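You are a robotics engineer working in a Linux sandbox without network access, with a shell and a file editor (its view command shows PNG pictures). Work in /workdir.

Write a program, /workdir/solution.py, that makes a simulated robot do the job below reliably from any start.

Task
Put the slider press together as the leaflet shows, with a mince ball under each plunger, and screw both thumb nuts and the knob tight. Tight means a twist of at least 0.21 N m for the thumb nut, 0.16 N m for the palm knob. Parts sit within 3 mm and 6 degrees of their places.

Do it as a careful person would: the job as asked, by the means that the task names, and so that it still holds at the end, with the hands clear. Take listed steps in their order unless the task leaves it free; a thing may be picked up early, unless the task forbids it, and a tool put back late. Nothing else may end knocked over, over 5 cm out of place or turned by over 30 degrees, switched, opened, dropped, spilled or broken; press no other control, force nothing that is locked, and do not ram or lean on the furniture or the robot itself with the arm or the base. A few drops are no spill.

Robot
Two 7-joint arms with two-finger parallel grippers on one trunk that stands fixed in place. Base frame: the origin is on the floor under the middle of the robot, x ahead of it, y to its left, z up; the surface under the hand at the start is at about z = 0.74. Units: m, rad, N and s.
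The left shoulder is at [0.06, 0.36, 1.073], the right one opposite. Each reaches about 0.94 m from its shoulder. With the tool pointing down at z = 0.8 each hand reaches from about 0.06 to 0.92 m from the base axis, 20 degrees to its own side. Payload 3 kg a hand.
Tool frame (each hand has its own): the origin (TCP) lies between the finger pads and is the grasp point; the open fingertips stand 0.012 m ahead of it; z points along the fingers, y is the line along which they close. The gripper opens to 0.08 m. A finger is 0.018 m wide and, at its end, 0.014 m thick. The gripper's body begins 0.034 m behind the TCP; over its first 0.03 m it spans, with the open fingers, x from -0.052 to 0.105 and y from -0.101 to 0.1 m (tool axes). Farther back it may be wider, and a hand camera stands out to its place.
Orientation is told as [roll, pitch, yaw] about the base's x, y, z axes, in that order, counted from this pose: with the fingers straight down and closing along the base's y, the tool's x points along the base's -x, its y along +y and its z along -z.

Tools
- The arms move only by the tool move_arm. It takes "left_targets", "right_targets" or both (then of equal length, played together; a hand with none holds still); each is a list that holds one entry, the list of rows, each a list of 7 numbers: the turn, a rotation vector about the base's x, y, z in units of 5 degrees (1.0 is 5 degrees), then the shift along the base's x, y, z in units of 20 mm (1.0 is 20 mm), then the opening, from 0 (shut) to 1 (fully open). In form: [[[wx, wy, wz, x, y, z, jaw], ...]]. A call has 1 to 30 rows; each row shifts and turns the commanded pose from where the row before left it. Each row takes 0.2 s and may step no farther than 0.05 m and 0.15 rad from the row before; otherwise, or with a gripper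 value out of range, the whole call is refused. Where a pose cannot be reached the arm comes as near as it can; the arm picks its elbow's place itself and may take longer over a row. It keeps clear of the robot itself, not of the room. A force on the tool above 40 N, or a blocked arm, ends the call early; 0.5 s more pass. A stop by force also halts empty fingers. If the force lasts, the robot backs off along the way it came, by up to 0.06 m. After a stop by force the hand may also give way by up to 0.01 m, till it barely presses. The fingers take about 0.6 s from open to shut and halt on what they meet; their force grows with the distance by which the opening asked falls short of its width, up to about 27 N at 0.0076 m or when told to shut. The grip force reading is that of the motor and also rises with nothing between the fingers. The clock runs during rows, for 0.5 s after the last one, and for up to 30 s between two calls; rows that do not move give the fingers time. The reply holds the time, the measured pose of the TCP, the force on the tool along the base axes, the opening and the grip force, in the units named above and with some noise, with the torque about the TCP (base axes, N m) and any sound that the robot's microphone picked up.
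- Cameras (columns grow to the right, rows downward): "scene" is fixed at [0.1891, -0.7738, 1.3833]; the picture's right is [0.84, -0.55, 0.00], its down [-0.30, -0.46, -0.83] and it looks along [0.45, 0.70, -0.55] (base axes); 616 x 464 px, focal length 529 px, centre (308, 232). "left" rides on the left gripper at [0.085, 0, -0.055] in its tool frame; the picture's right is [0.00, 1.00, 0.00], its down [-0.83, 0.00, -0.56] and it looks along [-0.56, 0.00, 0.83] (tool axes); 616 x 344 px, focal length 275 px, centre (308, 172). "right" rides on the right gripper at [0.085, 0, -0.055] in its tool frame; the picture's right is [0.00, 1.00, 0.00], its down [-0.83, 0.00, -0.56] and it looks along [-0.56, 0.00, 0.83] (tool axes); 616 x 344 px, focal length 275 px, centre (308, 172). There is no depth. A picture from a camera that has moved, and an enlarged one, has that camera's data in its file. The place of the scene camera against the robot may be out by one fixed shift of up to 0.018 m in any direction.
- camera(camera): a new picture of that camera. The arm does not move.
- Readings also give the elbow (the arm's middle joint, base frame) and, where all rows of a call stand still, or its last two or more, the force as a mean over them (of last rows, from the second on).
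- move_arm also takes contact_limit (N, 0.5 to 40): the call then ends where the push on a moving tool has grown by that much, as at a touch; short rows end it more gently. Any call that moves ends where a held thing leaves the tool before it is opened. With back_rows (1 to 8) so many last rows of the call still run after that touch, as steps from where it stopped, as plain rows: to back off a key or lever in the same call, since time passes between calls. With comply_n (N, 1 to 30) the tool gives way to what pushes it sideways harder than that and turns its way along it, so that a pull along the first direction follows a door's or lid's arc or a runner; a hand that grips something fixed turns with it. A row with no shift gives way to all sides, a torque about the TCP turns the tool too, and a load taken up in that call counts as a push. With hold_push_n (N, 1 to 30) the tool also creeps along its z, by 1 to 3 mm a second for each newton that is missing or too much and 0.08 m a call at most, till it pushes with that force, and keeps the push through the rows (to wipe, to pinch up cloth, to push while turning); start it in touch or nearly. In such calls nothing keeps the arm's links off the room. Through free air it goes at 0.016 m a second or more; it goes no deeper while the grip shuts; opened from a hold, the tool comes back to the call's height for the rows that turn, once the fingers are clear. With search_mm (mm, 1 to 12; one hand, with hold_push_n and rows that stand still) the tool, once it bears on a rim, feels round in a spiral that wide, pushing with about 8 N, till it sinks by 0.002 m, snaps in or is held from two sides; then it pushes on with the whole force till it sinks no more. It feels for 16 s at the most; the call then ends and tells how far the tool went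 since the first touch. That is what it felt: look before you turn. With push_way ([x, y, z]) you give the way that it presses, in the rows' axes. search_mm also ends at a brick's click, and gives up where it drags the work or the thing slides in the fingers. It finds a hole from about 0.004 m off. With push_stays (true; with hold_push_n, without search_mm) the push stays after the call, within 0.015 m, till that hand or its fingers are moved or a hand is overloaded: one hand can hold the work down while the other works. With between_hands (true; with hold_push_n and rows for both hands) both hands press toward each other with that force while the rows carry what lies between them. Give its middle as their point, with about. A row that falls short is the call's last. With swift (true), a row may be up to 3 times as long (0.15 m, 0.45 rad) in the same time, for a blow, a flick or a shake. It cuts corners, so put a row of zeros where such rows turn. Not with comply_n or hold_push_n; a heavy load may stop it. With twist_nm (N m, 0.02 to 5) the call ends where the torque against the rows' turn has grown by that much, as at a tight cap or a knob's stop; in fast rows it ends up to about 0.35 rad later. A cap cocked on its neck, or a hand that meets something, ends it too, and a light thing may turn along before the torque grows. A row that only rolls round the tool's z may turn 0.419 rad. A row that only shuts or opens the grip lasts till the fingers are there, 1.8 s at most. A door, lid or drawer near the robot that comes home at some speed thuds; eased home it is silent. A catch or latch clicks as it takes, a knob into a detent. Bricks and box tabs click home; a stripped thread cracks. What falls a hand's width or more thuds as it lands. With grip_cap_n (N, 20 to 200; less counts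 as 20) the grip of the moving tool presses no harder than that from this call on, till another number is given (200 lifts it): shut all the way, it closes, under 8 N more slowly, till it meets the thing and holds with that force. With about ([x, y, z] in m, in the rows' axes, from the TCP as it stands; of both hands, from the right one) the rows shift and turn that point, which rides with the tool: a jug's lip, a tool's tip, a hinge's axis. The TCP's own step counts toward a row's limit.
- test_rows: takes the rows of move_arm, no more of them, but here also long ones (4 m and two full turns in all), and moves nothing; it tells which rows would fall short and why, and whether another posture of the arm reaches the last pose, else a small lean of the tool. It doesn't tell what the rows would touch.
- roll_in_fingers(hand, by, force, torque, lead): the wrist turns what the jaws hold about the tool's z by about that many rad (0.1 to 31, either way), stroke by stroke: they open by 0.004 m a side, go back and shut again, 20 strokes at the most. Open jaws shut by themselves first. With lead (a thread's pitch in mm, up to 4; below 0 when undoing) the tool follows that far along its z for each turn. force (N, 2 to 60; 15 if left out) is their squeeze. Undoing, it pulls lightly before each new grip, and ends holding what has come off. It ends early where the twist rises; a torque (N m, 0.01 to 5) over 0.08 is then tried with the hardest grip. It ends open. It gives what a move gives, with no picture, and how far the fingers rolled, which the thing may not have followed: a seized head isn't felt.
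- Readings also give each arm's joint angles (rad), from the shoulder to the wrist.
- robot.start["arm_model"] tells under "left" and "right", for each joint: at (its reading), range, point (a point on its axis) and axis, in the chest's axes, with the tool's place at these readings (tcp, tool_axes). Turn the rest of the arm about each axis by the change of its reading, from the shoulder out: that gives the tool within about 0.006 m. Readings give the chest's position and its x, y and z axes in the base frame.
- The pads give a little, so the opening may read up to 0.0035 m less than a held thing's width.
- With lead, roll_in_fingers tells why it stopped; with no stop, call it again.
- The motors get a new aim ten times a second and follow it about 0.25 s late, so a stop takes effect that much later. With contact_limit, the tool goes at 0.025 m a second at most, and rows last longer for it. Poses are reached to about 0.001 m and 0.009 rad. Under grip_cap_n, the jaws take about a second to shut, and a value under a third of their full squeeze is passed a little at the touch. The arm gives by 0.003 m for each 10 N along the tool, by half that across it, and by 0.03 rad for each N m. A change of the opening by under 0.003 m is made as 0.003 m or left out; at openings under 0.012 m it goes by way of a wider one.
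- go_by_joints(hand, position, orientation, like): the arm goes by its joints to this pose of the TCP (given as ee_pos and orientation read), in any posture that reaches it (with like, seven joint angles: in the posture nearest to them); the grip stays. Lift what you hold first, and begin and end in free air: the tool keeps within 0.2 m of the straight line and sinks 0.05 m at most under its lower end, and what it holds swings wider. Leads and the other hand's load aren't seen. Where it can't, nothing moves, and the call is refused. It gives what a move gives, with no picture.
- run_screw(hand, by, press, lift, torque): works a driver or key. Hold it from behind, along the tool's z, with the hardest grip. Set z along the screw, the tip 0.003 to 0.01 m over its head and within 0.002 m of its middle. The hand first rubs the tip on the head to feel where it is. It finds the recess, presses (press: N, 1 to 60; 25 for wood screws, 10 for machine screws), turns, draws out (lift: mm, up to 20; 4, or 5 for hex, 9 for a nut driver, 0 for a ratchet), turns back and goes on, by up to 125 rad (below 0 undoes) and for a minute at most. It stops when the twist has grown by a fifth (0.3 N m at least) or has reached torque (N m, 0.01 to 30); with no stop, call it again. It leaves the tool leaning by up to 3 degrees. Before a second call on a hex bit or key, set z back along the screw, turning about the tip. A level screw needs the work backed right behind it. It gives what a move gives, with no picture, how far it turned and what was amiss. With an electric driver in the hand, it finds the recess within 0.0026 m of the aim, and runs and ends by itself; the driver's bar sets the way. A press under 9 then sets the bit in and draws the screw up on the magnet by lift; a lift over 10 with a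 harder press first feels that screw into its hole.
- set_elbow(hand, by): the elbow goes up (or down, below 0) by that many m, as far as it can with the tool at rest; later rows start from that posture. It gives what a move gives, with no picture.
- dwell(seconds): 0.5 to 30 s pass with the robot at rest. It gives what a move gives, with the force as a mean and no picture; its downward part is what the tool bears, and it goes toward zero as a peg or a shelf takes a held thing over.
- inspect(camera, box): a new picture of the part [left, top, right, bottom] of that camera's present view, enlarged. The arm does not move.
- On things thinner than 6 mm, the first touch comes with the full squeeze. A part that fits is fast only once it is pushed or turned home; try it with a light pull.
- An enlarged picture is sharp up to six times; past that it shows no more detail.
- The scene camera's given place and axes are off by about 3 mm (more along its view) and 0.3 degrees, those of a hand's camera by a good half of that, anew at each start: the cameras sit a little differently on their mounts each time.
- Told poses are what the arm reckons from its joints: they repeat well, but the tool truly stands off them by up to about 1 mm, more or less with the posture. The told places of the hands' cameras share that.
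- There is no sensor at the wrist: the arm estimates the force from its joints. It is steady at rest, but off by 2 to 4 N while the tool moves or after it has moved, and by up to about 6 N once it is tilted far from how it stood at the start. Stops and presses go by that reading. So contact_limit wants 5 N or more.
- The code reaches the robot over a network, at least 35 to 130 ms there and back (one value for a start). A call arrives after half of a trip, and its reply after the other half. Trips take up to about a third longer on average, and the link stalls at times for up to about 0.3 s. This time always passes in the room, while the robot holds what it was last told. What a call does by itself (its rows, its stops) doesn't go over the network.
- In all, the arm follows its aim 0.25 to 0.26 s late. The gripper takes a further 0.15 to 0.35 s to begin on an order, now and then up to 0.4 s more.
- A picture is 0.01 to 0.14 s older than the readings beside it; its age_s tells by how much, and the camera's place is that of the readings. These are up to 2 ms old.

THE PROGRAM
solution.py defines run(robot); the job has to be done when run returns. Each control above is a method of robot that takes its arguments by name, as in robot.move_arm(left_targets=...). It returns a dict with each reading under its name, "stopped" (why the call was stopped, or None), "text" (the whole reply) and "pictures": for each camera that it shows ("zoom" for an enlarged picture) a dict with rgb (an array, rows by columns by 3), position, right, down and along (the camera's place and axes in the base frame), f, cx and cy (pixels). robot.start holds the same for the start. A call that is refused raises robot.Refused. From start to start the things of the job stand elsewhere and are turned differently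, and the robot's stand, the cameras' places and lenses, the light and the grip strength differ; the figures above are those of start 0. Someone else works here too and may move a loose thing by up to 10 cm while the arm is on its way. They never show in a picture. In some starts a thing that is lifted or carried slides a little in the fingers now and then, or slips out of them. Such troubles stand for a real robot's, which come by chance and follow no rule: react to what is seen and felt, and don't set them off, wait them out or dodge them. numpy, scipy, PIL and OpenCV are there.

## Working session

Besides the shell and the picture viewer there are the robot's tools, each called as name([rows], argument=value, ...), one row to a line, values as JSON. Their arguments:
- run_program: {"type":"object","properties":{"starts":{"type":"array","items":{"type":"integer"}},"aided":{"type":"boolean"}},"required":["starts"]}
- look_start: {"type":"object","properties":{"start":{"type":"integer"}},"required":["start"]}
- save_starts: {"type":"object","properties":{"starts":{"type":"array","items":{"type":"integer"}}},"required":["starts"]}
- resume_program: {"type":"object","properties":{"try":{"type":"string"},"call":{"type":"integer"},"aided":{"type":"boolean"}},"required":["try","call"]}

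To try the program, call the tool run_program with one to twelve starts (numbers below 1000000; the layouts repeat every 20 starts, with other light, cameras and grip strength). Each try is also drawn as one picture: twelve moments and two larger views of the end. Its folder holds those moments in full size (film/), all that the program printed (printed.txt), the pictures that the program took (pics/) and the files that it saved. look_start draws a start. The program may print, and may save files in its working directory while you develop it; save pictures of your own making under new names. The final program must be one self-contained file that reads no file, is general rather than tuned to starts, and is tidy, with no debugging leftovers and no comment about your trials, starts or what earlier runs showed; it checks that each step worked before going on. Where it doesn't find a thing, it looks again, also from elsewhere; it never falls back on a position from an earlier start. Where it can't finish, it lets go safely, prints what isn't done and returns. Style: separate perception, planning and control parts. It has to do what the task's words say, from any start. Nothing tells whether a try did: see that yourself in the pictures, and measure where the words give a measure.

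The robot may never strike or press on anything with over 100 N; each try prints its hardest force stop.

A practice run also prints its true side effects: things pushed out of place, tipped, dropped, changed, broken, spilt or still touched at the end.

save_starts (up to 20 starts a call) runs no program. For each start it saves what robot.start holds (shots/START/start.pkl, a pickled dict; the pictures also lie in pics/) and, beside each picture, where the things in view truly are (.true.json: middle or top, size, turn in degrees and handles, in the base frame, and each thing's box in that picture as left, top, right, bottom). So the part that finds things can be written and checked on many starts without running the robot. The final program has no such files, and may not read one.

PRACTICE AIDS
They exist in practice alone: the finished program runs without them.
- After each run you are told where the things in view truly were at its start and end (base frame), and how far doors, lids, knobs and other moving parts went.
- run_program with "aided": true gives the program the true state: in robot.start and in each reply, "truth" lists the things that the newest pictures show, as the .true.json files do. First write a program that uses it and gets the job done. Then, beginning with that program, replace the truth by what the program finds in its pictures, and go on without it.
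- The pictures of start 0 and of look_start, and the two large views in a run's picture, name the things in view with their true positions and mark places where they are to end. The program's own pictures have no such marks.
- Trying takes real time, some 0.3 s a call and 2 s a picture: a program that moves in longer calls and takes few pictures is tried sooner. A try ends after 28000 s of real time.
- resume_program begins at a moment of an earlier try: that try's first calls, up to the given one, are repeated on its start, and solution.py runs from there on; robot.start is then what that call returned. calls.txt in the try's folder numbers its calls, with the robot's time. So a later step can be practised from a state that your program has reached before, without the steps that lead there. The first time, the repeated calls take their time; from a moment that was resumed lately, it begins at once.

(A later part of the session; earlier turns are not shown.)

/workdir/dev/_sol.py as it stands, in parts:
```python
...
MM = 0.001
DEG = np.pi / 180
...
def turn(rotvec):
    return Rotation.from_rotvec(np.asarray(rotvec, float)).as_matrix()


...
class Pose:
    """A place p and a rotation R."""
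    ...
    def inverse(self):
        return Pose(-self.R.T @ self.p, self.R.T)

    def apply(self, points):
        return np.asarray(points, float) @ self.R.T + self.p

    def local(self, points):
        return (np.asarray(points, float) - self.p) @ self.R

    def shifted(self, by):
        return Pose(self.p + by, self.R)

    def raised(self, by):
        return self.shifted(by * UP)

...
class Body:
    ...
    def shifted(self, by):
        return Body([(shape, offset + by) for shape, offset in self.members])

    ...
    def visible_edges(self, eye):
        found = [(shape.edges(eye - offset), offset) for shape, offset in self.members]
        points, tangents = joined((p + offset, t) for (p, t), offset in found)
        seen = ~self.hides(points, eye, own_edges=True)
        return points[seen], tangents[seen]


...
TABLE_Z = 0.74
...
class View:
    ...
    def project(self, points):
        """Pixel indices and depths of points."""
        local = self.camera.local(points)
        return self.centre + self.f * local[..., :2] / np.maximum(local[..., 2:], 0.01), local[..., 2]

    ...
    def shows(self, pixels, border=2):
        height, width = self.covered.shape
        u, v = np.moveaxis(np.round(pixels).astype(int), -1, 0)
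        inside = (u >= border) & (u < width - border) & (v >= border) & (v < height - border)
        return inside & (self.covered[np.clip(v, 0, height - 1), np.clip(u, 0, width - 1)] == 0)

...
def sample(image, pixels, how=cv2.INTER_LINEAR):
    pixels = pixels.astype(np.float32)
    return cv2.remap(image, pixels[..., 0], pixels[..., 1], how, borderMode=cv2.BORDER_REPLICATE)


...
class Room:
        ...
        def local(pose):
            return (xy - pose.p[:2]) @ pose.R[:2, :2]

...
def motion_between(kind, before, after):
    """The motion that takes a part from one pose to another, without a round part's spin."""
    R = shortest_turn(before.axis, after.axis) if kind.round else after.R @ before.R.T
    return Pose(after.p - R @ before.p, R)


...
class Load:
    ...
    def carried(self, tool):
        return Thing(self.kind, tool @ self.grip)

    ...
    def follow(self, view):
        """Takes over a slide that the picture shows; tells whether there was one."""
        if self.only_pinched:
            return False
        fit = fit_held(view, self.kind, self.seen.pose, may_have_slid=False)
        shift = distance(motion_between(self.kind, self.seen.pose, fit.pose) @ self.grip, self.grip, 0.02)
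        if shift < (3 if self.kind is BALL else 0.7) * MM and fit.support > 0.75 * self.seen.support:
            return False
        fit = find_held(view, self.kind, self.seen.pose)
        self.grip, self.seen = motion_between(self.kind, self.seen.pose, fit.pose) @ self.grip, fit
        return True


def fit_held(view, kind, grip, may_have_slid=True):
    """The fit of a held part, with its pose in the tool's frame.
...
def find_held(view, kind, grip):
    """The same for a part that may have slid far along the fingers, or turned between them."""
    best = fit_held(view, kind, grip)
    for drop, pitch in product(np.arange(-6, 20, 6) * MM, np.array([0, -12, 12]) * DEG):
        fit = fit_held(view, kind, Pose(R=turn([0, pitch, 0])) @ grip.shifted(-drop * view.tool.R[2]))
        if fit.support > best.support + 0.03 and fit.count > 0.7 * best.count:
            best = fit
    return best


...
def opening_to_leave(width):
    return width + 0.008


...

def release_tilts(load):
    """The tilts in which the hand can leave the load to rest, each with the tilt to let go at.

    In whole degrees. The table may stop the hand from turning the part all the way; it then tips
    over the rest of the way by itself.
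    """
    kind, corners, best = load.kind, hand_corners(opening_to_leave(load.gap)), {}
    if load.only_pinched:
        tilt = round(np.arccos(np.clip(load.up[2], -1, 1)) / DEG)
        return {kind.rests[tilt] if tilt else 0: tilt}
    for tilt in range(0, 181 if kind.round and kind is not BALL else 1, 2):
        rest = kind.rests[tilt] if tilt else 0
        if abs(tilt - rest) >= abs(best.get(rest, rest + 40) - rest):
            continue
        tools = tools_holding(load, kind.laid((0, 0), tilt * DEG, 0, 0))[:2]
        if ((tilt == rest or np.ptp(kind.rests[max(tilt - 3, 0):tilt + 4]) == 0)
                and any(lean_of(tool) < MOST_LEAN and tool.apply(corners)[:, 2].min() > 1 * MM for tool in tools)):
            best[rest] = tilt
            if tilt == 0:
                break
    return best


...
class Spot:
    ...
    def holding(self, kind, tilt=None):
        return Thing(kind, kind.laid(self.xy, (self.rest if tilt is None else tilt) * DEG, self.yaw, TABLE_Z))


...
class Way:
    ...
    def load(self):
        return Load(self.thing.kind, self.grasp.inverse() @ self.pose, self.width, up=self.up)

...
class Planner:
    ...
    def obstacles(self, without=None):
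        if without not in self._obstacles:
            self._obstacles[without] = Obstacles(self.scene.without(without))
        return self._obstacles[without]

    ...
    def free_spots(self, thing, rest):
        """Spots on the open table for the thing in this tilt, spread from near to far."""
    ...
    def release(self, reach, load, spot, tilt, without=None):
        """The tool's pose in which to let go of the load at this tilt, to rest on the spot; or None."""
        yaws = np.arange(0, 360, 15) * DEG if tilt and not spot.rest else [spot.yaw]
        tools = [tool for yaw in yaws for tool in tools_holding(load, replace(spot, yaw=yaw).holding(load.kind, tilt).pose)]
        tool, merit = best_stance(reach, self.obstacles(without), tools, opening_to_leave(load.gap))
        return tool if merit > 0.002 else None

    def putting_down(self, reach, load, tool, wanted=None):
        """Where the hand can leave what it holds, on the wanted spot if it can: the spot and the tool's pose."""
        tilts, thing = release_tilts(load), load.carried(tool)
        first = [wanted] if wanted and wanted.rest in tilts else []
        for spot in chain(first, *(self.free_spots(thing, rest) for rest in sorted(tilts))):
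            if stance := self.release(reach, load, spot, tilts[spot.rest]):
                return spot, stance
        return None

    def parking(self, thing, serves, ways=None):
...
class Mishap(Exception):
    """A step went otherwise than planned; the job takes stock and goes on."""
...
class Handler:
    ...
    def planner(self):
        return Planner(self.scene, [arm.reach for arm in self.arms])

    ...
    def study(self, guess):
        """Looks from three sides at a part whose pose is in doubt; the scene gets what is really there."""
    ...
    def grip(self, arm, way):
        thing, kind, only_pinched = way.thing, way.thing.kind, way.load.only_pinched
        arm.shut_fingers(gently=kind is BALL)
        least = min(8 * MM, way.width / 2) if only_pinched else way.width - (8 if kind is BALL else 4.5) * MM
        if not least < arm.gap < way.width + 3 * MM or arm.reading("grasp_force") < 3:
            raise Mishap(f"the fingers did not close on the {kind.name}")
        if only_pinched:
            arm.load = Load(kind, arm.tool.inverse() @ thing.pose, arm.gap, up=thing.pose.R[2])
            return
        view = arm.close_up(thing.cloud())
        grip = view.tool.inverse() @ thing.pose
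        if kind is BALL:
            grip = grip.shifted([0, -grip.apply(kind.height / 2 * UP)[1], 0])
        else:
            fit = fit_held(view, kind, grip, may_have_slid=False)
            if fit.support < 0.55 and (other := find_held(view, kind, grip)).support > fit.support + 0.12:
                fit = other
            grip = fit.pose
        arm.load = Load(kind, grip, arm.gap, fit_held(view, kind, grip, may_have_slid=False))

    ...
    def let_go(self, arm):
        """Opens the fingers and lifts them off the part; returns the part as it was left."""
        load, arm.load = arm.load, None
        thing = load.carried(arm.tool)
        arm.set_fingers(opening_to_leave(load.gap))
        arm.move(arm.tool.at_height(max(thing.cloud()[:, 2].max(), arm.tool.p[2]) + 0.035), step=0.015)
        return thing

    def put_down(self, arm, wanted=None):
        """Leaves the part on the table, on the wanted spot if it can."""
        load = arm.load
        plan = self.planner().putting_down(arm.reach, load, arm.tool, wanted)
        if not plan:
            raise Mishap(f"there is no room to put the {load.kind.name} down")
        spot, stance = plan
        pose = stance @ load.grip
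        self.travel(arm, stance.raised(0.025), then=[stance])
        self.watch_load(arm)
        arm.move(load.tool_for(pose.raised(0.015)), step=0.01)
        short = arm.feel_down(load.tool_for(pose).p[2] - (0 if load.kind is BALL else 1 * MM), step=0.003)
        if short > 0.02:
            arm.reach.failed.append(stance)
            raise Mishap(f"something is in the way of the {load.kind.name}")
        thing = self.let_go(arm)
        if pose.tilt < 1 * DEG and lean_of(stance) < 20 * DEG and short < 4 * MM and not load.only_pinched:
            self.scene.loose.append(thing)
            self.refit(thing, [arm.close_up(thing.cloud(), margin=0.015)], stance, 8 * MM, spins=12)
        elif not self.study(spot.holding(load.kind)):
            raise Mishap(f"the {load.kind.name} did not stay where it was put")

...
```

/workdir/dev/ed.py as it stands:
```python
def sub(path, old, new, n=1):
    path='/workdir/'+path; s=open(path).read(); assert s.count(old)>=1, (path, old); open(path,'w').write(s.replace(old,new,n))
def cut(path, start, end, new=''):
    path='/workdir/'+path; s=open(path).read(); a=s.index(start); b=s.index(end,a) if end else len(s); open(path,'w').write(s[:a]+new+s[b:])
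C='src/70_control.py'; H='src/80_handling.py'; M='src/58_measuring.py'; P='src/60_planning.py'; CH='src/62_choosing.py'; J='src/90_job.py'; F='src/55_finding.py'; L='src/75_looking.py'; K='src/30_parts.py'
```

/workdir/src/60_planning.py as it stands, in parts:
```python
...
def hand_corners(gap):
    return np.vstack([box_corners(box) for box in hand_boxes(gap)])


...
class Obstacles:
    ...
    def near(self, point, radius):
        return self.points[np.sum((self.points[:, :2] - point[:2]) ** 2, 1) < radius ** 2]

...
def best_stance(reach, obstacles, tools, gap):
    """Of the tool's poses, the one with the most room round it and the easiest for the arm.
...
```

```bash
cd /workdir && sed -n '/^def hand_corners/,/^def route/p' src/60_planning.py; sed -n '/^def best_stance/,/^def [a-z]*(/p' src/60_planning.py | head -50; sed -n '/^@dataclass/,$p' src/30_parts.py | head -130
```

```text
def hand_corners(gap):
    return np.vstack([box_corners(box) for box in hand_boxes(gap)])


def outside_boxes(points, boxes):
    """How far each point lies outside each box, along each axis."""
    return np.maximum(boxes[:, 0] - points[:, None], points[:, None] - boxes[:, 1])


def outside_wrist(points):
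    """The same for the round link behind the hand."""
    beside = np.hypot(points[:, 0], points[:, 1]) - 0.045
    return np.stack([beside, np.minimum(beside, 0), np.abs(points[:, 2] + 0.1365) - 0.0285], 1)[:, None]


def least_distance(outside):
    """Below 0 where a point lies inside."""
    return float(np.min(np.linalg.norm(np.maximum(outside, 0), axis=2) + np.minimum(outside.max(2), 0), initial=1.0))


class Reach:
    """What an arm's lengths, its last joint and the other arm at rest allow."""
    WRIST_BACK, WRIST_ASIDE, LONGEST, SHORTEST = 0.2104, 0.088, 0.712, 0.22
    RESTS = {1: np.array([0.42, 0.38, 1.10]), -1: np.array([0.38, -0.50, 1.10])}

    def __init__(self, hand):
        self.hand, self.side = hand, 1 if hand == "left" else -1
        self.shoulder = np.array([0.06, 0.36 * self.side, 1.073])
        self.rest = Pose(self.RESTS[self.side], tool_axes(0))
        self.failed = []

    def wrist(self, tool):
        back = tool.p - self.WRIST_BACK * tool.axis
        way = self.shoulder - back
        return back + self.WRIST_ASIDE * unit(way - tool.axis * (way @ tool.axis))

    def bearing(self, point):
        return np.arctan2(*(point - self.shoulder)[1::-1])

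    def twist(self, tool):
        """The tool's yaw from the arm's own plane, counted up towards the nearer joint stop."""
        return wrap(self.side * (tool_yaw(tool) - self.bearing(tool.p)) + 45 * DEG) - 45 * DEG

    def slack(self, tool):
        """Above 0 where the pose is in reach, in m of the arm's stretch."""
        stretch = np.linalg.norm(self.wrist(tool) - self.shoulder)
        twist = self.twist(tool)
        apart = np.linalg.norm((tool.p - self.RESTS[-self.side])[:2]) - 0.27
        return min(self.LONGEST - stretch, stretch - self.SHORTEST, 100 * DEG - twist, twist + 192 * DEG, apart)

    def within(self, tool):
        """The pose, drawn towards the arm's rest as far as it must be to lie well in reach."""
        way = self.rest.at_height(tool.p[2]).p - tool.p
        return next((tool.shifted(share * way) for share in np.arange(0, 1, 0.04)
                     if self.slack(tool.shifted(share * way)) > 0.01), tool)

    def has_failed_near(self, tool):
        return any(distance(tool, pose.at_height(tool.p[2])) < 0.05 for pose in self.failed)


class Linkage:
    """An arm's joints. To follow the tool it turns them as little as it can, so its elbow wanders."""

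    def __init__(self, model, chest):
        self.zero, self.limits = np.array(model["at"]), np.transpose(model["range"])
        self.points, self.axes = chest.apply(model["point"]), unit(model["axis"]) @ chest.R.T
        self.tool = chest @ Pose(model["tcp"], Rotation.from_matrix(np.transpose(model["tool_axes"])).as_matrix())

    def stand(self, angles):
        """The tool's pose, the joints' places, and how each joint moves the tool."""
        motion, points, axes = Pose(), [], []
        for point, axis, R in zip(self.points, self.axes, turn((angles - self.zero)[:, None] * self.axes)):
            points.append(motion.apply(point))
            axes.append(motion.R @ axis)
            motion = motion @ Pose(point - R @ point, R)
        tool = motion @ self.tool
        return tool, np.array(points), np.hstack([np.cross(axes, tool.p - points), axes]).T

    def follow(self, angles, goal):
        for _ in range(2):
            tool, _, slopes = self.stand(angles)
            miss = np.concatenate([goal.p - tool.p, rotvec_of(goal.R @ tool.R.T)])
            angles = angles + slopes.T @ np.linalg.solve(slopes @ slopes.T + 1e-4 * np.eye(6), miss)
        return angles

    def room(self, angles, sway=0.1):
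        """Below 0 where the elbow swings out towards the wall or sways too far, or the arm gets twisted."""
        shoulder, elbow, wrist = self.stand(angles)[1][[0, 3, 4]]
        outwards = np.sign(shoulder[1]) * (np.array([elbow, wrist]) - shoulder)[:, 1]
        aside = abs((elbow - shoulder) @ unit(np.cross(UP, wrist - shoulder)))
        play = min(1.15 - abs(angles[2]), np.min(np.minimum(angles - self.limits[0], self.limits[1] - angles)[::2]) - 0.1)
        return min(max(0.06, outwards[1]) - outwards[0], sway - aside, 0.1 * play, 0.03)

    def room_along(self, angles, poses, sway=0.1):
        return min(self.room(posture, sway) for posture in list(accumulate(poses, self.follow, initial=angles))[1:])

    def strays(self, angles, poses):
        """Whether the elbow would get so far out of its place that the way must not be taken."""
        return self.room_along(angles, poses, np.inf) < min(-0.045, self.room(angles, np.inf) - 0.005)

    def swing_for(self, angles, poses):
        """Postures to go through with the tool at rest, so that the elbow then keeps its place."""
        best, best_room = [], self.room_along(angles, poses)
        tool, _, slopes = self.stand(angles)
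        free = np.linalg.svd(slopes)[2][-1]
        for way in (free, -free) if best_room < 0 else ():
            postures = [angles]
            while len(postures) < 12 and self.room(postures[-1]) >= min(0, self.room(angles)):
                free = np.linalg.svd(self.stand(postures[-1])[2])[2][-1]
                way = free * np.sign(free @ way)
                postures.append(self.follow(postures[-1] + 0.25 * way, tool))
                room = self.room_along(postures[-1], poses)
                if room > best_room + 0.003:
                    best, best_room = postures[1:], room
        return best


class Obstacles:
    """Everything that a hand and its load have to keep clear of; hands cannot get under the bar."""

    def __init__(self, scene):
        self.room = scene.room
        clouds = [thing.cloud() for thing in scene.things()]
        clouds += [thing.cloud()[::3] - depth * UP for thing in scene.fitted() if thing.kind is BAR
                   for depth in np.arange(0.012, BAR_FOOT, 0.012)]
        self.points = np.vstack(clouds)

    def near(self, point, radius):
        return self.points[np.sum((self.points[:, :2] - point[:2]) ** 2, 1) < radius ** 2]

    def hand_clearance(self, reach, tool, gap, ahead=1.0):
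        """The least room round the hand; room ahead of it counts so many times over."""
        local = tool.local(self.near(tool.p, 0.25))
        local = local[(local[:, 2] < 0.05) & (np.abs(local[:, :2]).max(1) < 0.15)]
        x, y, z = self.room.table.local(tool.apply(hand_corners(gap))).T
        walls = min(self.room.half[0] - x.max(), self.room.half[1] - y.max(), self.room.half[1] + y.min()) + 0.02
        outside = np.hstack([outside_boxes(local, hand_boxes(gap)), outside_wrist(local)]) * [1, 1, ahead]
        return min(least_distance(outside), walls, ahead * z.min(), self._forearm_clearance(reach, tool))

    def _forearm_clearance(self, reach, tool):
        wrist = reach.wrist(tool)
        spine = np.vstack([tool.p - reach.WRIST_BACK * tool.axis, np.linspace(wrist, reach.shoulder + 0.2 * UP, 8)[:4]])
        high = self.points[self.points[:, 2] > spine[:, 2].min() - 0.12]
        wall = self.room.half[1] - self.room.table.local(wrist)[1]
        return np.linalg.norm(high[:, None] - spine, axis=2).min(initial=wall) - 0.07

    def load_clearance(self, thing):
        cloud = thing.kind.body.cloud
        local = thing.pose.local(self.near(thing.pose.p, np.abs(cloud).max() + 0.06))
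        return least_distance(outside_boxes(local, np.array([[np.minimum(cloud.min(0), 0), cloud.max(0)]])))


def best_stance(reach, obstacles, tools, gap):
    """Of the tool's poses, the one with the most room round it and the easiest for the arm.

    Returns the pose and its merit, or None and 0 where none will do.
    """
    easy = []
    for tool in tools:
        slack = min(reach.slack(tool.raised(rise)) for rise in (0, 0.05, 0.1))
        if slack > 0 and lean_of(tool) < MOST_LEAN and not reach.has_failed_near(tool):
            strain = 0.1 * abs(reach.twist(tool)) + 0.4 * lean_of(tool) + 0.3 * max(0, 1 - slack / 0.03)
            easy.append((max(1 - strain, 0.1), tool))
    best, best_merit = None, 0.0
    for ease, tool in sorted(easy, key=lambda entry: -entry[0]):
        if ease * AMPLE_ROOM <= best_merit:
            break
        merit = ease * min(obstacles.hand_clearance(reach, tool, gap, ahead=4), AMPLE_ROOM)
        if merit > best_merit:
            best, best_merit = tool, merit
    return best, best_merit


def between(reach, a, b, step):
    """Poses from a to b, the wrist turning the way that its joint allows."""
    sweep = reach.side * (reach.twist(b) - reach.twist(a)) + wrap(reach.bearing(b.p) - reach.bearing(a.p))
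    tilt = rotvec_of(turn(-sweep * UP) @ b.R @ a.R.T)
    angle = abs(sweep) + np.linalg.norm(tilt)
    count = int(max(np.linalg.norm(b.p - a.p) / step, angle / (3.5 * step))) + 1
    return [Pose(a.p + s * (b.p - a.p), turn(s * sweep * UP) @ turn(s * tilt) @ a.R)
            for s in np.arange(1, count + 1) / count]


def route(reach, obstacles, start, goal, gap, load=None):
def best_stance(reach, obstacles, tools, gap):
    """Of the tool's poses, the one with the most room round it and the easiest for the arm.

    Returns the pose and its merit, or None and 0 where none will do.
    """
    easy = []
    for tool in tools:
        slack = min(reach.slack(tool.raised(rise)) for rise in (0, 0.05, 0.1))
        if slack > 0 and lean_of(tool) < MOST_LEAN and not reach.has_failed_near(tool):
            strain = 0.1 * abs(reach.twist(tool)) + 0.4 * lean_of(tool) + 0.3 * max(0, 1 - slack / 0.03)
            easy.append((max(1 - strain, 0.1), tool))
    best, best_merit = None, 0.0
    for ease, tool in sorted(easy, key=lambda entry: -entry[0]):
        if ease * AMPLE_ROOM <= best_merit:
            break
        merit = ease * min(obstacles.hand_clearance(reach, tool, gap, ahead=4), AMPLE_ROOM)
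        if merit > best_merit:
            best, best_merit = tool, merit
    return best, best_merit


def between(reach, a, b, step):
@dataclass(eq=False)
class Kind:
    """A kind of part, and the material that it shows.

    While it stands, the fingers take it where it is width wide, the TCP hold above its foot.
    Otherwise they take it where it is widest, waist above its foot.
    """
    name: str
    body: Body
    height: float
    colour: str
    width: float = 0.0
    hold: float = 0.0
    waist: float = 0.0
    round: bool = False
    reversible: bool = False

    @cached_property
    def girth(self):
        return 2 * self.body.cloud[:, 0].max()

    @cached_property
    def rests(self):
        """For each whole degree of tilt: the tilt in which the part comes to rest from there."""
        heights = self.body.members[0][0].mass_heights()
        tilts = np.arange(181)
        for _ in range(180):
            near = np.clip(tilts[:, None] + [0, -1, 1], 0, 180)
            tilts = near[np.arange(181), heights[near].argmin(1)]
        return tilts

    def laid(self, xy, tilt, yaw, floor):
        """The pose in which the part touches the floor, its middle over the spot."""
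        pose = Pose([*xy, 0], turn(yaw * UP) @ turn([0, tilt, 0])) @ Pose(-self.height / 2 * UP)
        return pose.raised(floor - min(pose.apply(self.body.cloud)[:, 2].min(), pose.p[2]))

    def reversed(self, pose):
        return pose @ Pose(self.height * UP, turn([np.pi, 0, 0]))


@dataclass(eq=False)
class Thing:
    kind: Kind
    pose: Pose

    @property
    def middle(self):
        return self.pose.apply(self.kind.height / 2 * UP)

    @property
    def stands(self):
        return self.pose.tilt < 20 * DEG or not self.kind.round

    def cloud(self):
        return self.pose.apply(self.kind.body.cloud)


def part(name, colour, shape, width, hold, waist, reversible=False):
    return Kind(name, alone(shape), shape.bounds()[1, 2], colour, width * MM, hold * MM, waist * MM, True, reversible)


TABLE_Z = 0.74
BASE_TOP = 18 * MM
SEAT_PITCH = 80 * MM
POST_X = 135 * MM
BAR_FOOT = 116 * MM

SEAT = Lathe([(23.1, 0), (26.3, 0), (26.3, 2.5), (25.8, 3), (23.9, 3), (23.1, 2.2), (23.1, 0)],
             creases=(2, 3, 4, 5), rim=False)
POST = Lathe([(0, 0), (5, 0), (5, 119), (4, 120), (4, 136.2), (3.2, 137), (0, 137)], creases=(4, 5))
STUD = rod(4, 12)
BASE = Kind("base", Body([(Slab(320, 100, 16), (0, 0, 0))]
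                         + [(SEAT, (k * SEAT_PITCH, 0, BASE_TOP)) for k in (-1, 0, 1)]
                         + [(POST, (k * POST_X, 0, BASE_TOP)) for k in (-1, 1)]), 155 * MM, "black")
POSTS = Body(BASE.body.members[-2:])
DISC = part("lifter disc", "white", width=52.6, hold=16.5, waist=9, shape=Lathe(
    [(0, 0), (22.3, 0), (22.3, 3), (26.3, 3), (26.3, 11), (25.3, 12), (0, 12)], creases=(1, 3, 4, 5)))
RING = part("mould ring", "steel", width=60, hold=58, waist=56, reversible=True, shape=Lathe(
    [(27, 0), (30, 0), (30, 66), (27, 66), (27, 0)], creases=(1, 2, 3)))
BALL = part("mince ball", "warm", width=41, hold=27, waist=20.5, shape=Lathe(
    [(20.5 * np.sin(a), 20.5 - 20.5 * np.cos(a)) for a in np.linspace(0, np.pi, 25)], smooth=range(25)))
PLUNGER = part("plunger", "purple", width=18, hold=34, waist=8, shape=Lathe(
    [(0, 0), (25, 0), (26, 1), (26, 11), (25, 12), (9, 12), (9, 40), (8, 41), (0, 41)], creases=(1, 2, 3, 4, 6, 7)))
SPRING = part("spring", "steel", width=24, hold=99, waist=86, reversible=True, shape=Coil(
    9.7, 3.9, [(0, 2.8), (0.25, 3.2), (1, 6.4), (9, 91.6), (9.75, 94.8), (10, 95.2)]))
BAR = Kind("press bar", Body([(Slab(310, 36, 14, holes=(-135, 135), hole_radius=9), (0, 0, 0)),
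                              (STUD, (0, 0, 14 * MM))]), 14 * MM, "steel", width=36 * MM, hold=14.5 * MM)
BUSH = part("guide bush", "brass", width=28, hold=25.5, waist=17, shape=Lathe(
    [(5.4, 0), (7.4, 0), (8.4, 1), (8.4, 12), (13.3, 12), (14, 12.7), (14, 20.3), (13.3, 21), (6.2, 21),
     (5.4, 20.2), (5.4, 0)], creases=(0, 1, 2, 4, 5, 6, 7, 8, 9)))
NUT = part("thumb nut", "black", width=31.3, hold=16, waist=13, shape=Lathe(
    [(4.2, 0), (10, 0), (10, 5), (15.4, 5), (16.2, 5.8), (16.2, 16.2), (15.4, 17), (5, 17), (4.2, 16.2), (4.2, 0)],
    creases=(0, 1, 3, 4, 5, 6, 7, 8)))
KNOB = part("palm knob", "warm", width=44, hold=33, waist=30.5, shape=Lathe(
    [(0, 0), (11.8, 0), (11.8, 13), (21.5, 25), (21.5, 35.6), (20.4, 38), (18, 39.8), (11.8, 42.2), (0, 43.5)],
    creases=(1,), smooth=range(3, 8)))

PARTS = {DISC: 3, RING: 3, BALL: 3, PLUNGER: 3, SPRING: 2, BAR: 1, BUSH: 2, NUT: 2, KNOB: 1}

PLATE = Kind("plate", alone(Lathe([(0, 0), (65, 0), (96, 12), (96, 14), (80, 10), (65, 5), (0, 5)])),
             14 * MM, "white")
STAND = Kind("peg stand", Body([(Slab(130, 44, 8), (0, 0, 0))]
                               + [(rod(7, 32), (k * 40 * MM, 0, 8 * MM)) for k in (-1, 1)]), 40 * MM, "warm")
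LEAFLET_WIDTH = 420 * MM
LEAFLET = Kind("leaflet", alone(Slab(304, LEAFLET_WIDTH / MM, 4)), 4 * MM, "white")
LEAFLET_LEANING = Pose([75 * MM, 0, 132 * MM], turn([0, -60.5 * DEG, 0]))
CAMERA_PLACE = np.array([0.085, 0.0, -0.055])


def rest_height(point, props):
    """The height of what a thing at this point stands on."""
    for prop in props:
        x, y, _ = prop.pose.local(point)
        if prop.kind is STAND and abs(x) < 0.068 and abs(y) < 0.025:
            return TABLE_Z + 8 * MM
        if prop.kind is PLATE and np.hypot(x, y) < 0.095:
            return TABLE_Z + np.interp(np.hypot(x, y), [0.065, 0.095], [5 * MM, 14 * MM])
    return TABLE_Z


def finger_hulls(gap):
    """Convex pieces, in the tool's frame, that together cover the fingers with a small margin."""
    pad = box_corners(np.array([[-11, -2, -8], [11, 16.5, 14]]))
    shank = np.vstack([box_corners(np.array([[-12, 8, -9], [12, 18, -5]])),
                       box_corners(np.array([[-13, 14, -36], [13, 30, -26]]))])
    return [(piece * MM + [0, gap / 2, 0]) * [1, side, 1] for piece in (pad, shank) for side in (1, -1)]
```

```bash
cd /workdir/dev && python3 - <<'E' | head -70
import pickle,numpy as np
A=pickle.load(open('/tmp/sl1.pkl','rb'))
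print(len(A))
for a in A:
    if a[6] or a[3]<0.93*a[4] or a[3]<.4: print(a[0],a[1],a[2],'%.2f %.2f'%a[3:5],a[5],'SLID' if a[6] else '','%.1f'%a[7])
E
```

```text
362
60 25 bar 0.43 0.69 [ 0.   -2.75] SLID 3.0
60 27 bar 0.39 0.69 [ 0.   -2.75]  0.0
61 63 ball 0.62 0.62 [0. 0.] SLID 5.4
62 47 ball 0.48 0.56 [ 0.   -0.25]  1.1
62 94 spring 0.49 0.53 [ 0.25 -0.25] SLID 1.8
62 96 spring 0.48 0.52 [ 0.25 -0.25]  0.1
62 124 bush 0.74 0.74 [0. 0.] SLID 1.2
62 126 bush 0.73 0.73 [0. 0.] SLID 0.4
62 159 knob 0.69 0.76 [ 0.5  -0.25] SLID 2.0
62 161 knob 0.69 0.77 [ 0.5  -0.25]  0.1
63 96 spring 0.53 0.53 [0. 0.] SLID 1.7
66 103 spring 0.68 0.68 [0. 0.] SLID 8.2
67 101 spring 0.65 0.65 [0. 0.] SLID 1.0
67 116 spring 0.53 0.53 [0. 0.] SLID 3.2
67 126 bar 0.76 0.76 [0. 0.] SLID 1.4
67 153 nut 0.38 0.38 [0. 0.]  0.1
67 160 nut 0.35 0.35 [0.25 0.  ]  0.0
68 20 disc 0.02 0.43 [ 0.25 -1.5 ] SLID 3.0
68 22 disc 0.05 0.43 [ 0.25 -1.5 ]  0.0
68 109 spring 0.61 0.61 [0. 0.] SLID 5.9
68 113 spring 0.50 0.51 [0.25 0.25] SLID 6.3
68 116 spring 0.46 0.47 [0.5 0.5] SLID 21.4
68 119 spring 0.36 0.38 [-0.5  0. ] SLID 21.5
68 121 spring 0.36 0.39 [-0.5  -3.75]  0.3
68 122 spring 0.33 0.37 [ 0.75 -1.75]  0.3
68 123 spring 0.31 0.36 [ 0.25 -4.  ]  0.5
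68 124 spring 0.27 0.33 [ 2.5 -1.5] SLID 21.6
68 126 spring 0.29 0.34 [ 2.25 -1.  ]  0.1
68 137 spring 0.49 0.49 [0. 0.] SLID 4.1
70 134 nut 0.34 0.34 [0. 0.]  0.1
72 26 bar 0.59 0.60 [0.   0.25] SLID 0.4
72 104 spring 0.60 0.60 [0. 0.] SLID 2.3
72 108 spring 0.49 0.51 [0.25 0.5 ] SLID 20.1
72 110 spring 0.46 0.49 [0.  0.5] SLID 19.7
72 112 spring 0.52 0.53 [0.   0.25] SLID 4.4
72 114 spring 0.44 0.47 [0.25 1.25] SLID 18.2
72 116 spring 0.35 0.43 [0.25 1.5 ] SLID 3.7
72 118 spring 0.39 0.44 [0.25 1.25]  0.3
72 119 spring 0.22 0.24 [-2.5   0.25] SLID 4.3
72 121 spring 0.25 0.28 [-2.    0.25] SLID 21.7
72 123 spring 0.28 0.31 [-2.5 -4. ] SLID 5.1
72 125 spring 0.24 0.28 [-3.5   0.75] SLID 6.7
72 127 spring 0.26 0.29 [-3.    1.75] SLID 1.7
72 129 spring 0.26 0.28 [-2.75  1.5 ]  0.2
72 130 spring 0.24 0.28 [-3.5  2.5]  0.4
72 131 spring 0.26 0.28 [-2.75  1.75] SLID 24.4
72 133 spring 0.27 0.29 [ 1.75 -1.25] SLID 16.9
72 135 spring 0.24 0.28 [-3.5   0.75] SLID 3.5
73 67 ball 0.62 0.62 [0. 0.] SLID 2.3
73 126 bar 0.64 0.65 [0.25 0.  ] SLID 3.1
77 25 disc 0.51 0.56 [0.  0.5]  0.4
77 26 disc 0.47 0.55 [0.  0.5] SLID 0.9
77 28 disc 0.48 0.56 [0.25 0.5 ]  0.0
77 29 disc 0.51 0.57 [0.25 0.5 ]  0.0
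77 30 disc 0.46 0.55 [0. 1.]  0.2
77 31 disc 0.30 0.55 [-0.25  1.5 ] SLID 0.4
77 33 disc 0.30 0.54 [0.  1.5]  0.0
77 50 disc 0.58 0.60 [-0.25  0.25] SLID 0.2
77 53 disc 0.54 0.59 [-0.25  0.75]  0.2
77 57 disc 0.68 0.72 [0.   0.25] SLID 0.1
77 70 disc 0.61 0.68 [0.   0.25]  0.3
77 71 disc 0.59 0.67 [0.   0.25]  0.3
77 85 disc 0.11 0.59 [ 0.   -1.25] SLID 1.5
77 87 disc 0.13 0.60 [ 0.   -1.25]  0.0
77 104 disc 0.67 0.73 [0.   0.25]  0.3
77 105 disc 0.64 0.71 [0.   0.25]  0.4
77 106 disc 0.62 0.76 [0.   0.25]  0.4
77 116 disc 0.57 0.69 [-0.25  0.25]  0.4
77 117 disc 0.50 0.67 [-0.25  0.5 ]  0.6
```

```bash
cd /workdir && cat src/70_control.py
```

```text
# ======================================================================================
# Control: one arm, its fingers and its camera
# ======================================================================================

class Mishap(Exception):
    """A step went otherwise than planned; the job takes stock and goes on."""


class Link:
    """The robot, with its newest readings."""
    MOST_ROWS = 30

    def __init__(self, robot):
        self.robot, self.readings = robot, robot.start

    def call(self, name, **arguments):
        try:
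            reply = getattr(self.robot, name)(**arguments)
        except self.robot.Refused as refusal:
            raise Mishap(f"{name} was refused: {refusal}") from refusal
        if any(f"{hand}_ee_pos" in reply for hand in HANDS):
            self.readings = {**self.readings, **reply}
        return reply

    def play(self, rows_by_hand, **options):
        """Runs equally long lists of rows; returns why they were stopped, or None."""
        for first in range(0, max(map(len, rows_by_hand.values())), self.MOST_ROWS):
            targets = {f"{hand}_targets": [rows[first:first + self.MOST_ROWS]] for hand, rows in rows_by_hand.items()}
            stopped = self.call("move_arm", **targets, **options).get("stopped")
            if stopped:
                return stopped
        return None


class Arm:
    """Poses of the tool are those that its camera tells, since parts are measured by that camera.

    The joints' reckoning differs from that by an offset that changes slowly with the posture.
    """

    def __init__(self, link, hand):
        start = link.robot.start
        self.link, self.hand, self.reach = link, hand, Reach(hand)
        self.linkage = Linkage(start["arm_model"][hand], Pose(start["chest position"], np.transpose(start["chest axes"])))
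        self.jaw, self.load = 1.0, None
        self.offset, self.correction, self.calibrated = Pose(), Pose(), False
        self.aim = self.reckoned
        picture = start["pictures"][hand]
        self.mount = self.reckoned.inverse() @ camera_pose(picture)
        if np.linalg.norm(self.mount.p - CAMERA_PLACE) < 5 * MM:
            self.mount.p = CAMERA_PLACE
        self.focal, self.size = picture["f"], np.array(picture["rgb"].shape[1::-1])

    def reading(self, name):
        return self.link.readings[f"{self.hand}_{name}"]

    @property
    def reckoned(self):
        axes = Rotation.from_euler("xyz", self.reading("orientation")).as_matrix()
        return Pose(self.reading("ee_pos"), axes @ TOOL_DOWN)

    @property
    def tool(self):
        return self.reckoned @ self.offset

    @property
    def gap(self):
        return self.reading("finger_gap")

    @property
    def angles(self):
        return np.array(self.reading("joint angles"))

    def holds_load(self):
        return abs(self.gap - self.load.gap) < 5 * MM and self.reading("grasp_force") > 1.5

    def poses_through(self, corners, step, pauses=False):
        """The commanded pose, and those that lead on from it through the tool's poses."""
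        poses = [self.aim]
        for corner in corners:
            corner = corner @ self.offset.inverse()
            if len(poses) == 1 or distance(poses[-1], corner) > 0.1 * MM:
                pause = poses[-1:] if pauses and len(poses) > 1 else []
                poses += pause + between(self.reach, poses[-1], corner, step)
        return poses

    def rows_through(self, corners, step):
        """move_arm's rows through the tool's poses, and where they end."""
        poses = self.poses_through(corners, step, pauses=True)
        rows = [[*(rotvec_of(b.R @ a.R.T) / (5 * DEG)).tolist(), *((b.p - a.p) / 0.02).tolist(), self.jaw]
                for a, b in zip(poses, poses[1:])]
        return rows, poses[-1]

    def arrived(self, end, stopped):
        """Notes the commanded pose after a call; tells whether the arm got there."""
        there = not stopped and distance(self.reckoned, end) < 12 * MM
        self.aim = end if there else self.reckoned
        return there

    def run(self, corners, step, **options):
        rows, end = self.rows_through(corners, step)
        return self.arrived(end, self.link.play({self.hand: rows}, **options))

    def move(self, *corners, step=0.036):
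        if not self.run(corners, step):
            raise Mishap(f"the {self.hand} arm did not get where it was sent")

    def feel_down(self, z, step=0.005):
        """Lowers the tool slowly to this height or till it touches; returns how far above it is."""
        self.run([(self.aim @ self.offset).raised(z - self.tool.p[2])], step, contact_limit=6)
        return self.tool.p[2] - z

    def line_up(self, pose, drop=0.002, arm_length=0.0, tries=4):
        """Comes onto the upright line through the pose more exactly than one move does.

        Each try makes up for half of the last one's miss, and goes a little lower to keep the
        joints moving. A miss in yaw counts as the way of a point arm_length out.
        """
        self.move(pose.raised((tries + 2) * drop), pose.raised(tries * drop), step=0.015)
        for _ in range(tries):
            aside, turned = (pose.p - self.tool.p)[:2], wrap(tool_yaw(pose) - tool_yaw(self.tool))
            if np.hypot(np.linalg.norm(aside), arm_length * turned) < 0.5 * MM:
                break
            step = np.array([*aside / 2, -drop, 0, 0, turned / 2 * (arm_length > 0)])
            self.move((self.aim @ self.offset).twisted(step), step=0.015)

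    def twist_down(self, z, axis_point):
        """Turns the tool to and fro under a light push that gives way sideways, till it is down at
        this height or sinks no more; returns how far above it is.
        """
        rows = [[0, 0, 1.5 * way, 0, 0, 0, self.jaw] for way in [1] * 3 + [-1] * 6 + [1] * 3]
        for _ in range(4):
            before = self.tool
            self.link.play({self.hand: rows}, hold_push_n=4, comply_n=1, push_way=[0, 0, -1],
                           about=[*(axis_point - before.p)[:2].tolist(), 0])
            self.aim = self.reckoned
            if self.tool.p[2] < z + 1 * MM or self.tool.p[2] > before.p[2] - 0.3 * MM:
                break
        return self.tool.p[2] - z

    def take_posture(self, angles, pose):
        """Goes by the joints to the pose, as they reckon it, in about this posture; tells whether it could."""
        orientation = Rotation.from_matrix(pose.R @ TOOL_DOWN).as_euler("xyz")
        try:
            self.link.call("go_by_joints", hand=self.hand, position=pose.p.tolist(),
                           orientation=orientation.tolist(), like=list(map(float, angles)))
        except Mishap:
            return False
        self.aim = self.reckoned
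        return True

    def swing_elbow_for(self, corners, where=None):
        """Swings the elbow beforehand, here or in that pose, if it would stray on the way through the corners."""
        if self.linkage.room_along(self.angles, self.poses_through(corners, 0.04)) < 0:
            if where:
                self.run([where], 0.036)
            aim = self.aim
            for posture in self.linkage.swing_for(self.angles, self.poses_through(corners, 0.04)):
                if not self.take_posture(posture, aim):
                    break

    def untangle(self):
        """Takes the hand straight up, and from there to rest in the arm's first posture."""
        self.run([self.tool.at_height(self.reach.rest.p[2])], 0.02)
        if not self.take_posture(self.linkage.zero, self.reach.rest):
            raise Mishap(f"the {self.hand} arm cannot get to rest")

    def travel(self, corners, then=(), opening=None):
        """Follows a route, if that and the poses that are to come after it are in reach."""
        whole = [*corners, *then]
        self.swing_elbow_for(whole, where=corners[0])
        test = self.link.call("test_rows", **{f"{self.hand}_targets": [self.rows_through(whole, 0.15)[0]]})
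        if "every row is in reach" not in test["text"] or self.linkage.strays(self.angles, self.poses_through(whole, 0.04)):
            self.reach.failed.append(corners[-1])
            raise Mishap(f"the {self.hand} arm cannot follow its way")
        if opening:
            self.want_opening(opening)
        self.move(*corners)

    def want_opening(self, opening):
        """The fingers go to this opening during the next move."""
        self.jaw = min(opening / FULL_OPENING, 1.0)

    def set_fingers(self, opening, rows=1, **options):
        self.want_opening(opening)
        self.arrived(self.aim, self.link.play({self.hand: [[0.0] * 6 + [self.jaw]] * rows}, **options))

    def shut_fingers(self, gently=False):
        """Grips with the full force, or with the least that the gripper keeps to."""
        self.set_fingers(0.0, rows=4 if gently else 1, grip_cap_n=20 if gently else 200)

    def turn_back(self, over):
        """Takes the open fingers to the point, with half a turn clockwise before them that is clear of the wrist's stops."""
        back = self.reach.side * ((60 if self.reach.side > 0 else -120) * DEG - self.reach.twist(self.tool))
        self.move(Pose(over, tool_axes(tool_yaw(self.tool) + back)), step=0.04)

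    def roll(self, over, thread):
        """Screws the part at the point in by half a turn; tells whether that was stopped early."""
        self.turn_back(over)
        reply = self.link.call("roll_in_fingers", hand=self.hand, by=np.pi, force=15, torque=thread.twist,
                               lead=thread.pitch / MM)
        self.aim = self.reckoned
        self.want_opening(self.gap)
        return bool(reply.get("stopped"))

    def nip_up(self, over, thread):
        """Tells whether the part at the point resists a turn; if so, it is turned on till the fingers slip."""
        opening, stroke = self.gap, {self.hand: [[0, 0, -1, 0, 0, 0, 0]] * 8}
        self.turn_back(over)
        self.set_fingers(0.0, rows=4, grip_cap_n=thread.squeeze)
        resists = "torque" in str(self.link.play(stroke, twist_nm=0.25))
        if resists:
            self.link.play(stroke)
        self.aim = self.reckoned
        self.set_fingers(opening)
        return resists

    def _view(self, picture):
        view = View(picture, self.hand, self.mount, self.gap, self.correction)
        self.offset = self.reckoned.inverse() @ view.tool
        return view

    def glance(self):
        return self._view(self.link.call("camera", camera=self.hand)["pictures"][self.hand])

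    def close_up(self, points, margin=0.006):
        """An enlarged picture that takes in the points."""
        local = (self.tool @ self.mount).local(points)
        depths = np.maximum(local[:, 2:], 0.02)
        pixels = np.clip(self.size / 2 + self.focal * local[:, :2] / depths, 0, self.size)
        extent = np.ptp(pixels, axis=0) + 2 * self.focal * margin / depths.mean()
        box = self.size * np.clip(np.max(extent / self.size), 1 / 6, 1)
        corner = np.clip((pixels.min(0) + pixels.max(0) - box) / 2, 0, self.size - box)
        if box[0] > 0.9 * self.size[0]:
            return self.glance()
        reply = self.link.call("inspect", camera=self.hand, box=[int(v) for v in (*corner, *(corner + box))])
        return self._view(reply["pictures"]["zoom"])


def move_both(arms, poses):
    """Moves both arms at once, each straight to its pose."""
    for arm, pose in zip(arms, poses):
        arm.swing_elbow_for([pose])
    ways = [arm.rows_through([pose], 0.04) for arm, pose in zip(arms, poses)]
    count = max(len(rows) for rows, _ in ways)
    stopped = arms[0].link.play({arm.hand: rows + [[0.0] * 6 + [arm.jaw]] * (count - len(rows))
                                 for arm, (rows, _) in zip(arms, ways)})
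    for arm, (_, end) in zip(arms, ways):
        arm.arrived(end, stopped)
    if stopped:
        raise Mishap(f"the arms were stopped: {stopped}")
```

```bash
cd /workdir/dev && cat > e1.py <<'E'
from ed import *
# picture comparison
sub(M,'''@dataclass
class Load:
    """A part in the fingers: its pose in the tool's frame, and how the camera saw it there.

    A part that is only pinched may have turned in the fingers. It is left the way up it was taken;
    up is that direction in its own frame.
    """
    kind: Kind
    grip: Pose
    gap: float
    seen: Fit = None
    up: np.ndarray = None
''','''def edge_directions(view, points):
    """The picture's edges at points in the tool's frame, as vectors that do not tell light from dark."""
    across, down = (cv2.Sobel(view.edge_tones, cv2.CV_32F, *order) for order in ((1, 0), (0, 1)))
    doubled = np.dstack([np.sum(across ** 2 - down ** 2, 2), np.sum(2 * across * down, 2)])
    doubled /= np.linalg.norm(doubled, axis=2, keepdims=True) + 0.03
    return sample(doubled, view.project(view.tool.apply(points))[0])


def looks_alike(before, after, kind, grip):
    """Whether two pictures show the edges of a held part in the same place."""
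    camera = before.tool.inverse() @ before.camera

    def shifts(line):
        return np.array([(x, y, 0) for x in line for y in line]) * MM @ camera.R.T

    points = grip.apply(kind.body.visible_edges(grip.local(camera.p))[0])
    points = points[before.shows(before.project(before.tool.apply(points))[0], 6)]
    if len(points) < 15:
        return False
    points = (points[:, None] + shifts((-0.6, 0, 0.6))).reshape(-1, 3)[::max(1, len(points) // 300)]
    then, now = edge_directions(before, points[None]), edge_directions(after, points + shifts(np.linspace(-4, 4, 33))[:, None])
    scores = np.sum(then * now, (1, 2)) / np.sqrt(np.sum(then ** 2) * np.sum(now ** 2, (1, 2)) + 1e-9)
    return scores[len(scores) // 2] > max(0.3, 0.88 * scores.max())


@dataclass
class Load:
    """A part in the fingers: its pose in the tool's frame, and where the tool took it.

    seen is the part's fit in the picture. A part that is only pinched may have turned in the
    fingers. It is left the way up it was taken; up is that direction in its own frame.
    """
    kind: Kind
    grip: Pose
    gap: float
    origin: Pose
    picture: View = None
    seen: Fit = None
    up: np.ndarray = None
''')
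sub(M,'''        if self.only_pinched:
            return False
        fit = fit_held(view, self.kind, self.seen.pose, may_have_slid=False)''','''        if self.only_pinched or looks_alike(self.picture, view, self.kind, self.seen.pose):
            return False
        fit = fit_held(view, self.kind, self.seen.pose, may_have_slid=False)''')
sub(M,'''        self.grip, self.seen = motion_between(self.kind, self.seen.pose, fit.pose) @ self.grip, fit
''','''        self.grip = motion_between(self.kind, self.seen.pose, fit.pose) @ self.grip
        self.picture, self.seen = view, fit
''')
sub(M,'''    best = fit_held(view, kind, grip)
    for drop, pitch in product(np.arange(-6, 20, 6) * MM, np.array([0, -12, 12]) * DEG):
        fit = fit_held(view, kind, Pose(R=turn([0, pitch, 0])) @ grip.shifted(-drop * view.tool.R[2]))
        if fit.support > best.support + 0.03 and fit.count > 0.7 * best.count:
            best = fit
    return best
''','''    near = fit_held(view, kind, grip)
    far = [fit_held(view, kind, Pose(R=turn([0, pitch, 0])) @ grip.shifted(-drop * view.tool.R[2]))
           for drop, pitch in product(np.arange(-6, 20, 6) * MM, np.array([0, -12, 12]) * DEG)]
    better = [fit for fit in far if fit.support > near.support + 0.1 and fit.count > 0.7 * near.count]
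    return max(better, key=lambda fit: fit.support, default=near)
''')
sub(CH,'self.grasp.inverse() @ self.pose, self.width, up=self.up)','self.grasp.inverse() @ self.pose, self.width, self.grasp, up=self.up)')
sub(H,'arm.gap, up=thing.pose.R[2])','arm.gap, arm.tool, up=thing.pose.R[2])')
sub(H,'arm.load = Load(kind, grip, arm.gap, fit_held(','arm.load = Load(kind, grip, arm.gap, arm.tool, view, fit_held(')
# put-down
sub(CH,'''def release_tilts(load):
    """The tilts in which the hand can leave the load to rest, each with the tilt to let go at.

    In whole degrees. The table may stop the hand from turning the part all the way; it then tips
    over the rest of the way by itself.
    """
    kind, corners, best = load.kind, hand_corners(opening_to_leave(load.gap)), {}
''','''def lowest_point(tool, load):
    """The height of the hand's lowest corner when it lets go of the load."""
    return tool.apply(hand_corners(opening_to_leave(load.gap)))[:, 2].min()


def release_tilts(load, room=1 * MM):
    """The tilts in which the hand can leave the load to rest, each with the tilt to let go at.

    In whole degrees. The table may stop the hand from turning the part all the way; it then tips
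    over the rest of the way by itself.
    """
    kind, best = load.kind, {}
''')
sub(CH,'tool.apply(corners)[:, 2].min() > 1 * MM for tool in tools','lowest_point(tool, load) > room for tool in tools')
sub(CH,'''        tool, merit = best_stance(reach, self.obstacles(without), tools, opening_to_leave(load.gap))
        return tool if merit > 0.002 else None
''','''        tools = [tool.raised(np.clip(TABLE_Z + 2 * MM - lowest_point(tool, load), 0, 4 * MM)) for tool in tools]
        tool, merit = best_stance(reach, self.obstacles(without), tools, opening_to_leave(load.gap))
        return tool if merit > 0.002 else None
''')
sub(CH,'''        """Where the hand can leave what it holds, on the wanted spot if it can: the spot and the tool's pose."""
        tilts, thing = release_tilts(load), load.carried(tool)
        first = [wanted] if wanted and wanted.rest in tilts else []
        for spot in chain(first, *(self.free_spots(thing, rest) for rest in sorted(tilts))):
            if stance := self.release(reach, load, spot, tilts[spot.rest]):
                return spot, stance
        return None
''','''        """Where the hand can leave its load, on the wanted spot if it can: the part at rest, and the tool's pose.

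        Where there is no other room, the part goes back to where it was taken.
        """
        tilts, thing = release_tilts(load) or release_tilts(load, -2 * MM), load.carried(tool)
        first = [wanted] if wanted and wanted.rest in tilts else []
        for spot in chain(first, *(self.free_spots(thing, rest) for rest in sorted(tilts))):
            if stance := self.release(reach, load, spot, tilts[spot.rest]):
                return spot.holding(load.kind), stance
        return load.carried(load.origin), load.origin
''')
sub(H,'''        plan = self.planner().putting_down(arm.reach, load, arm.tool, wanted)
        if not plan:
            raise Mishap(f"there is no room to put the {load.kind.name} down")
        spot, stance = plan
        pose = stance @ load.grip
''','''        resting, stance = self.planner().putting_down(arm.reach, load, arm.tool, wanted)
        pose = stance @ load.grip
''')
sub(H,'''        thing = self.let_go(arm)
        if pose.tilt''','''        thing = self.let_go(arm)
        if stance is load.origin:
            arm.reach.failed.append(stance)
        if pose.tilt''')
sub(H,'self.study(spot.holding(load.kind))','self.study(resting)')
E
python3 e1.py; cd ..; sed -n '/^def route/,/^def aimed_at/p' src/60_planning.py; cat dev/sp2.py | head -40; cat dev/fits.py | head -30
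```

```text
def route(reach, obstacles, start, goal, gap, load=None):
    """Corners of a way up, across and down: the lowest that keeps clear, else the clearest.

    A load stays just above the table for as long as the way is clear there.
    """

    def room_at(tool):
        room = min(obstacles.hand_clearance(reach, tool, gap), 0.012 + 3 * reach.slack(tool))
        return min(room, obstacles.load_clearance(load.carried(tool))) if load else room

    def room_along(corners):
        room = 1.0
        for a, b in zip(corners[1:-2], corners[2:-1]):
            for tool in between(reach, a, b, 0.02):
                room = min(room, room_at(tool))
                if room < best_room:
                    return room
        return room

    low = []
    if load and lean_of(start) + lean_of(goal) < 40 * DEG and goal.p[2] > start.p[2] + 0.04:
        level = between(reach, start.raised(0.01), goal.at_height(start.p[2] + 0.01), 0.01)
        clear = list(takewhile(lambda tool: min(room_at(tool), room_at(tool.raised(0.03))) > 0.015, level))
        if len(clear) > 4:
            low, start = [start.raised(0.01), clear[-1]], clear[-1]
    heights = np.arange(min(start.p[2], goal.p[2], TABLE_Z + 0.3), TABLE_Z + 0.44, 0.025)
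    halfway = between(reach, start, goal, 0.02)
    halfway = halfway[len(halfway) // 2]
    best, best_room = None, -np.inf
    for height, aside in sorted(((h, a) for h in heights for a in (0, -0.08, -0.16, 0.08)),
                                key=lambda way: way[0] + 1.5 * abs(way[1])):
        across = [start] + [halfway.shifted([aside, 0, 0])] * (aside != 0) + [goal]
        corners = [start] + [pose.at_height(max(pose.p[2], height)) for pose in across] + [goal]
        room = room_along(corners)
        if room > best_room + 1e-3:
            best, best_room = corners, room
        if best_room > 0.012:
            break
    return low + best[1:]


def aimed_at(mount, point, length, axes):
from fits import *
import multiprocessing as mp, time
def one(a):
    run,i=a; D=loadfits(run); f=D['fits'][i]
    vs=[toview(D['views'][v]) for v in f['views']]; end=Pose(*f['end']); p0=Pose(*f['start']); R=[]
    for sp,dx,dy in product(range(0,360,30),(-1.5,0,1.5),(-1.5,0,1.5)):
        pose=upright(end.p[0]+dx*MM,end.p[1]+dy*MM,p0.p[2],sp*DEG)
        r=fit_part(vs,Thing(SPRING,pose),1*MM,1.2*MM,1); R.append((round(r.support,2),round(r.pose.yaw/DEG),*((r.pose.p-end.p)/MM).round(1).tolist()))
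    R.sort(reverse=True); keep=[]
    for r in R:
        if all(abs(wrap((r[1]-k[1])*DEG))>40*DEG for k in keep): keep.append(r)
    return f"{a} start-end {((p0.p-end.p)/MM).round(1)} {keep[:3]}"
if __name__=='__main__':
    with mp.Pool(2) as p:
        for o in p.imap(one,[('39:72',98),('39:73',105),('39:73',113),('39:66',97),('39:68',103),('39:63',91),('39:70',90),('39:68',95)]): print(o,flush=True)
from lib import *
def loadfits(run): return pickle.load(open(rundir(run)+'/fits.pkl','rb'))
def img(v): return cv2.imdecode(v['jpg'],1)
def toview(v):
    R=v['cam'][1]; P=dict(rgb=img(v),position=v['cam'][0],right=R[:,0],down=R[:,1],along=R[:,2],f=v['f'],cx=v['centre'][0]+.5,cy=v['centre'][1]+.5)
    w=View(P,v['hand'],MOUNT,0.08,Pose()); w.tool=Pose(*v['tool']); w.covered=np.unpackbits(v['cov']).reshape(w.covered.shape); return w
if __name__=='__main__':
    D=loadfits(sys.argv[1]); ims=[];tags=[]
    for i in eval(sys.argv[2]):
        f=D['fits'][i]
        for vi,pts in list(zip(f['views'],f['pts']))[-int(sys.argv[5]) if len(sys.argv)>5 else 0:]:
            w=toview(D['views'][vi]); im=(255*(w.rgb/255.)**(1/1.3)).astype(np.uint8)
            uv=w.project(pts)[0]
            for u,v in uv[w.shows(uv)]: cv2.circle(im,(int(round(u)),int(round(v))),1,(255,0,0),-1)
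            ims.append(im); tags.append(f"#{i} {f['name']}")
    sheet(ims,int(sys.argv[3]) if len(sys.argv)>3 else 3,float(sys.argv[4]) if len(sys.argv)>4 else .7,tags=tags)
```

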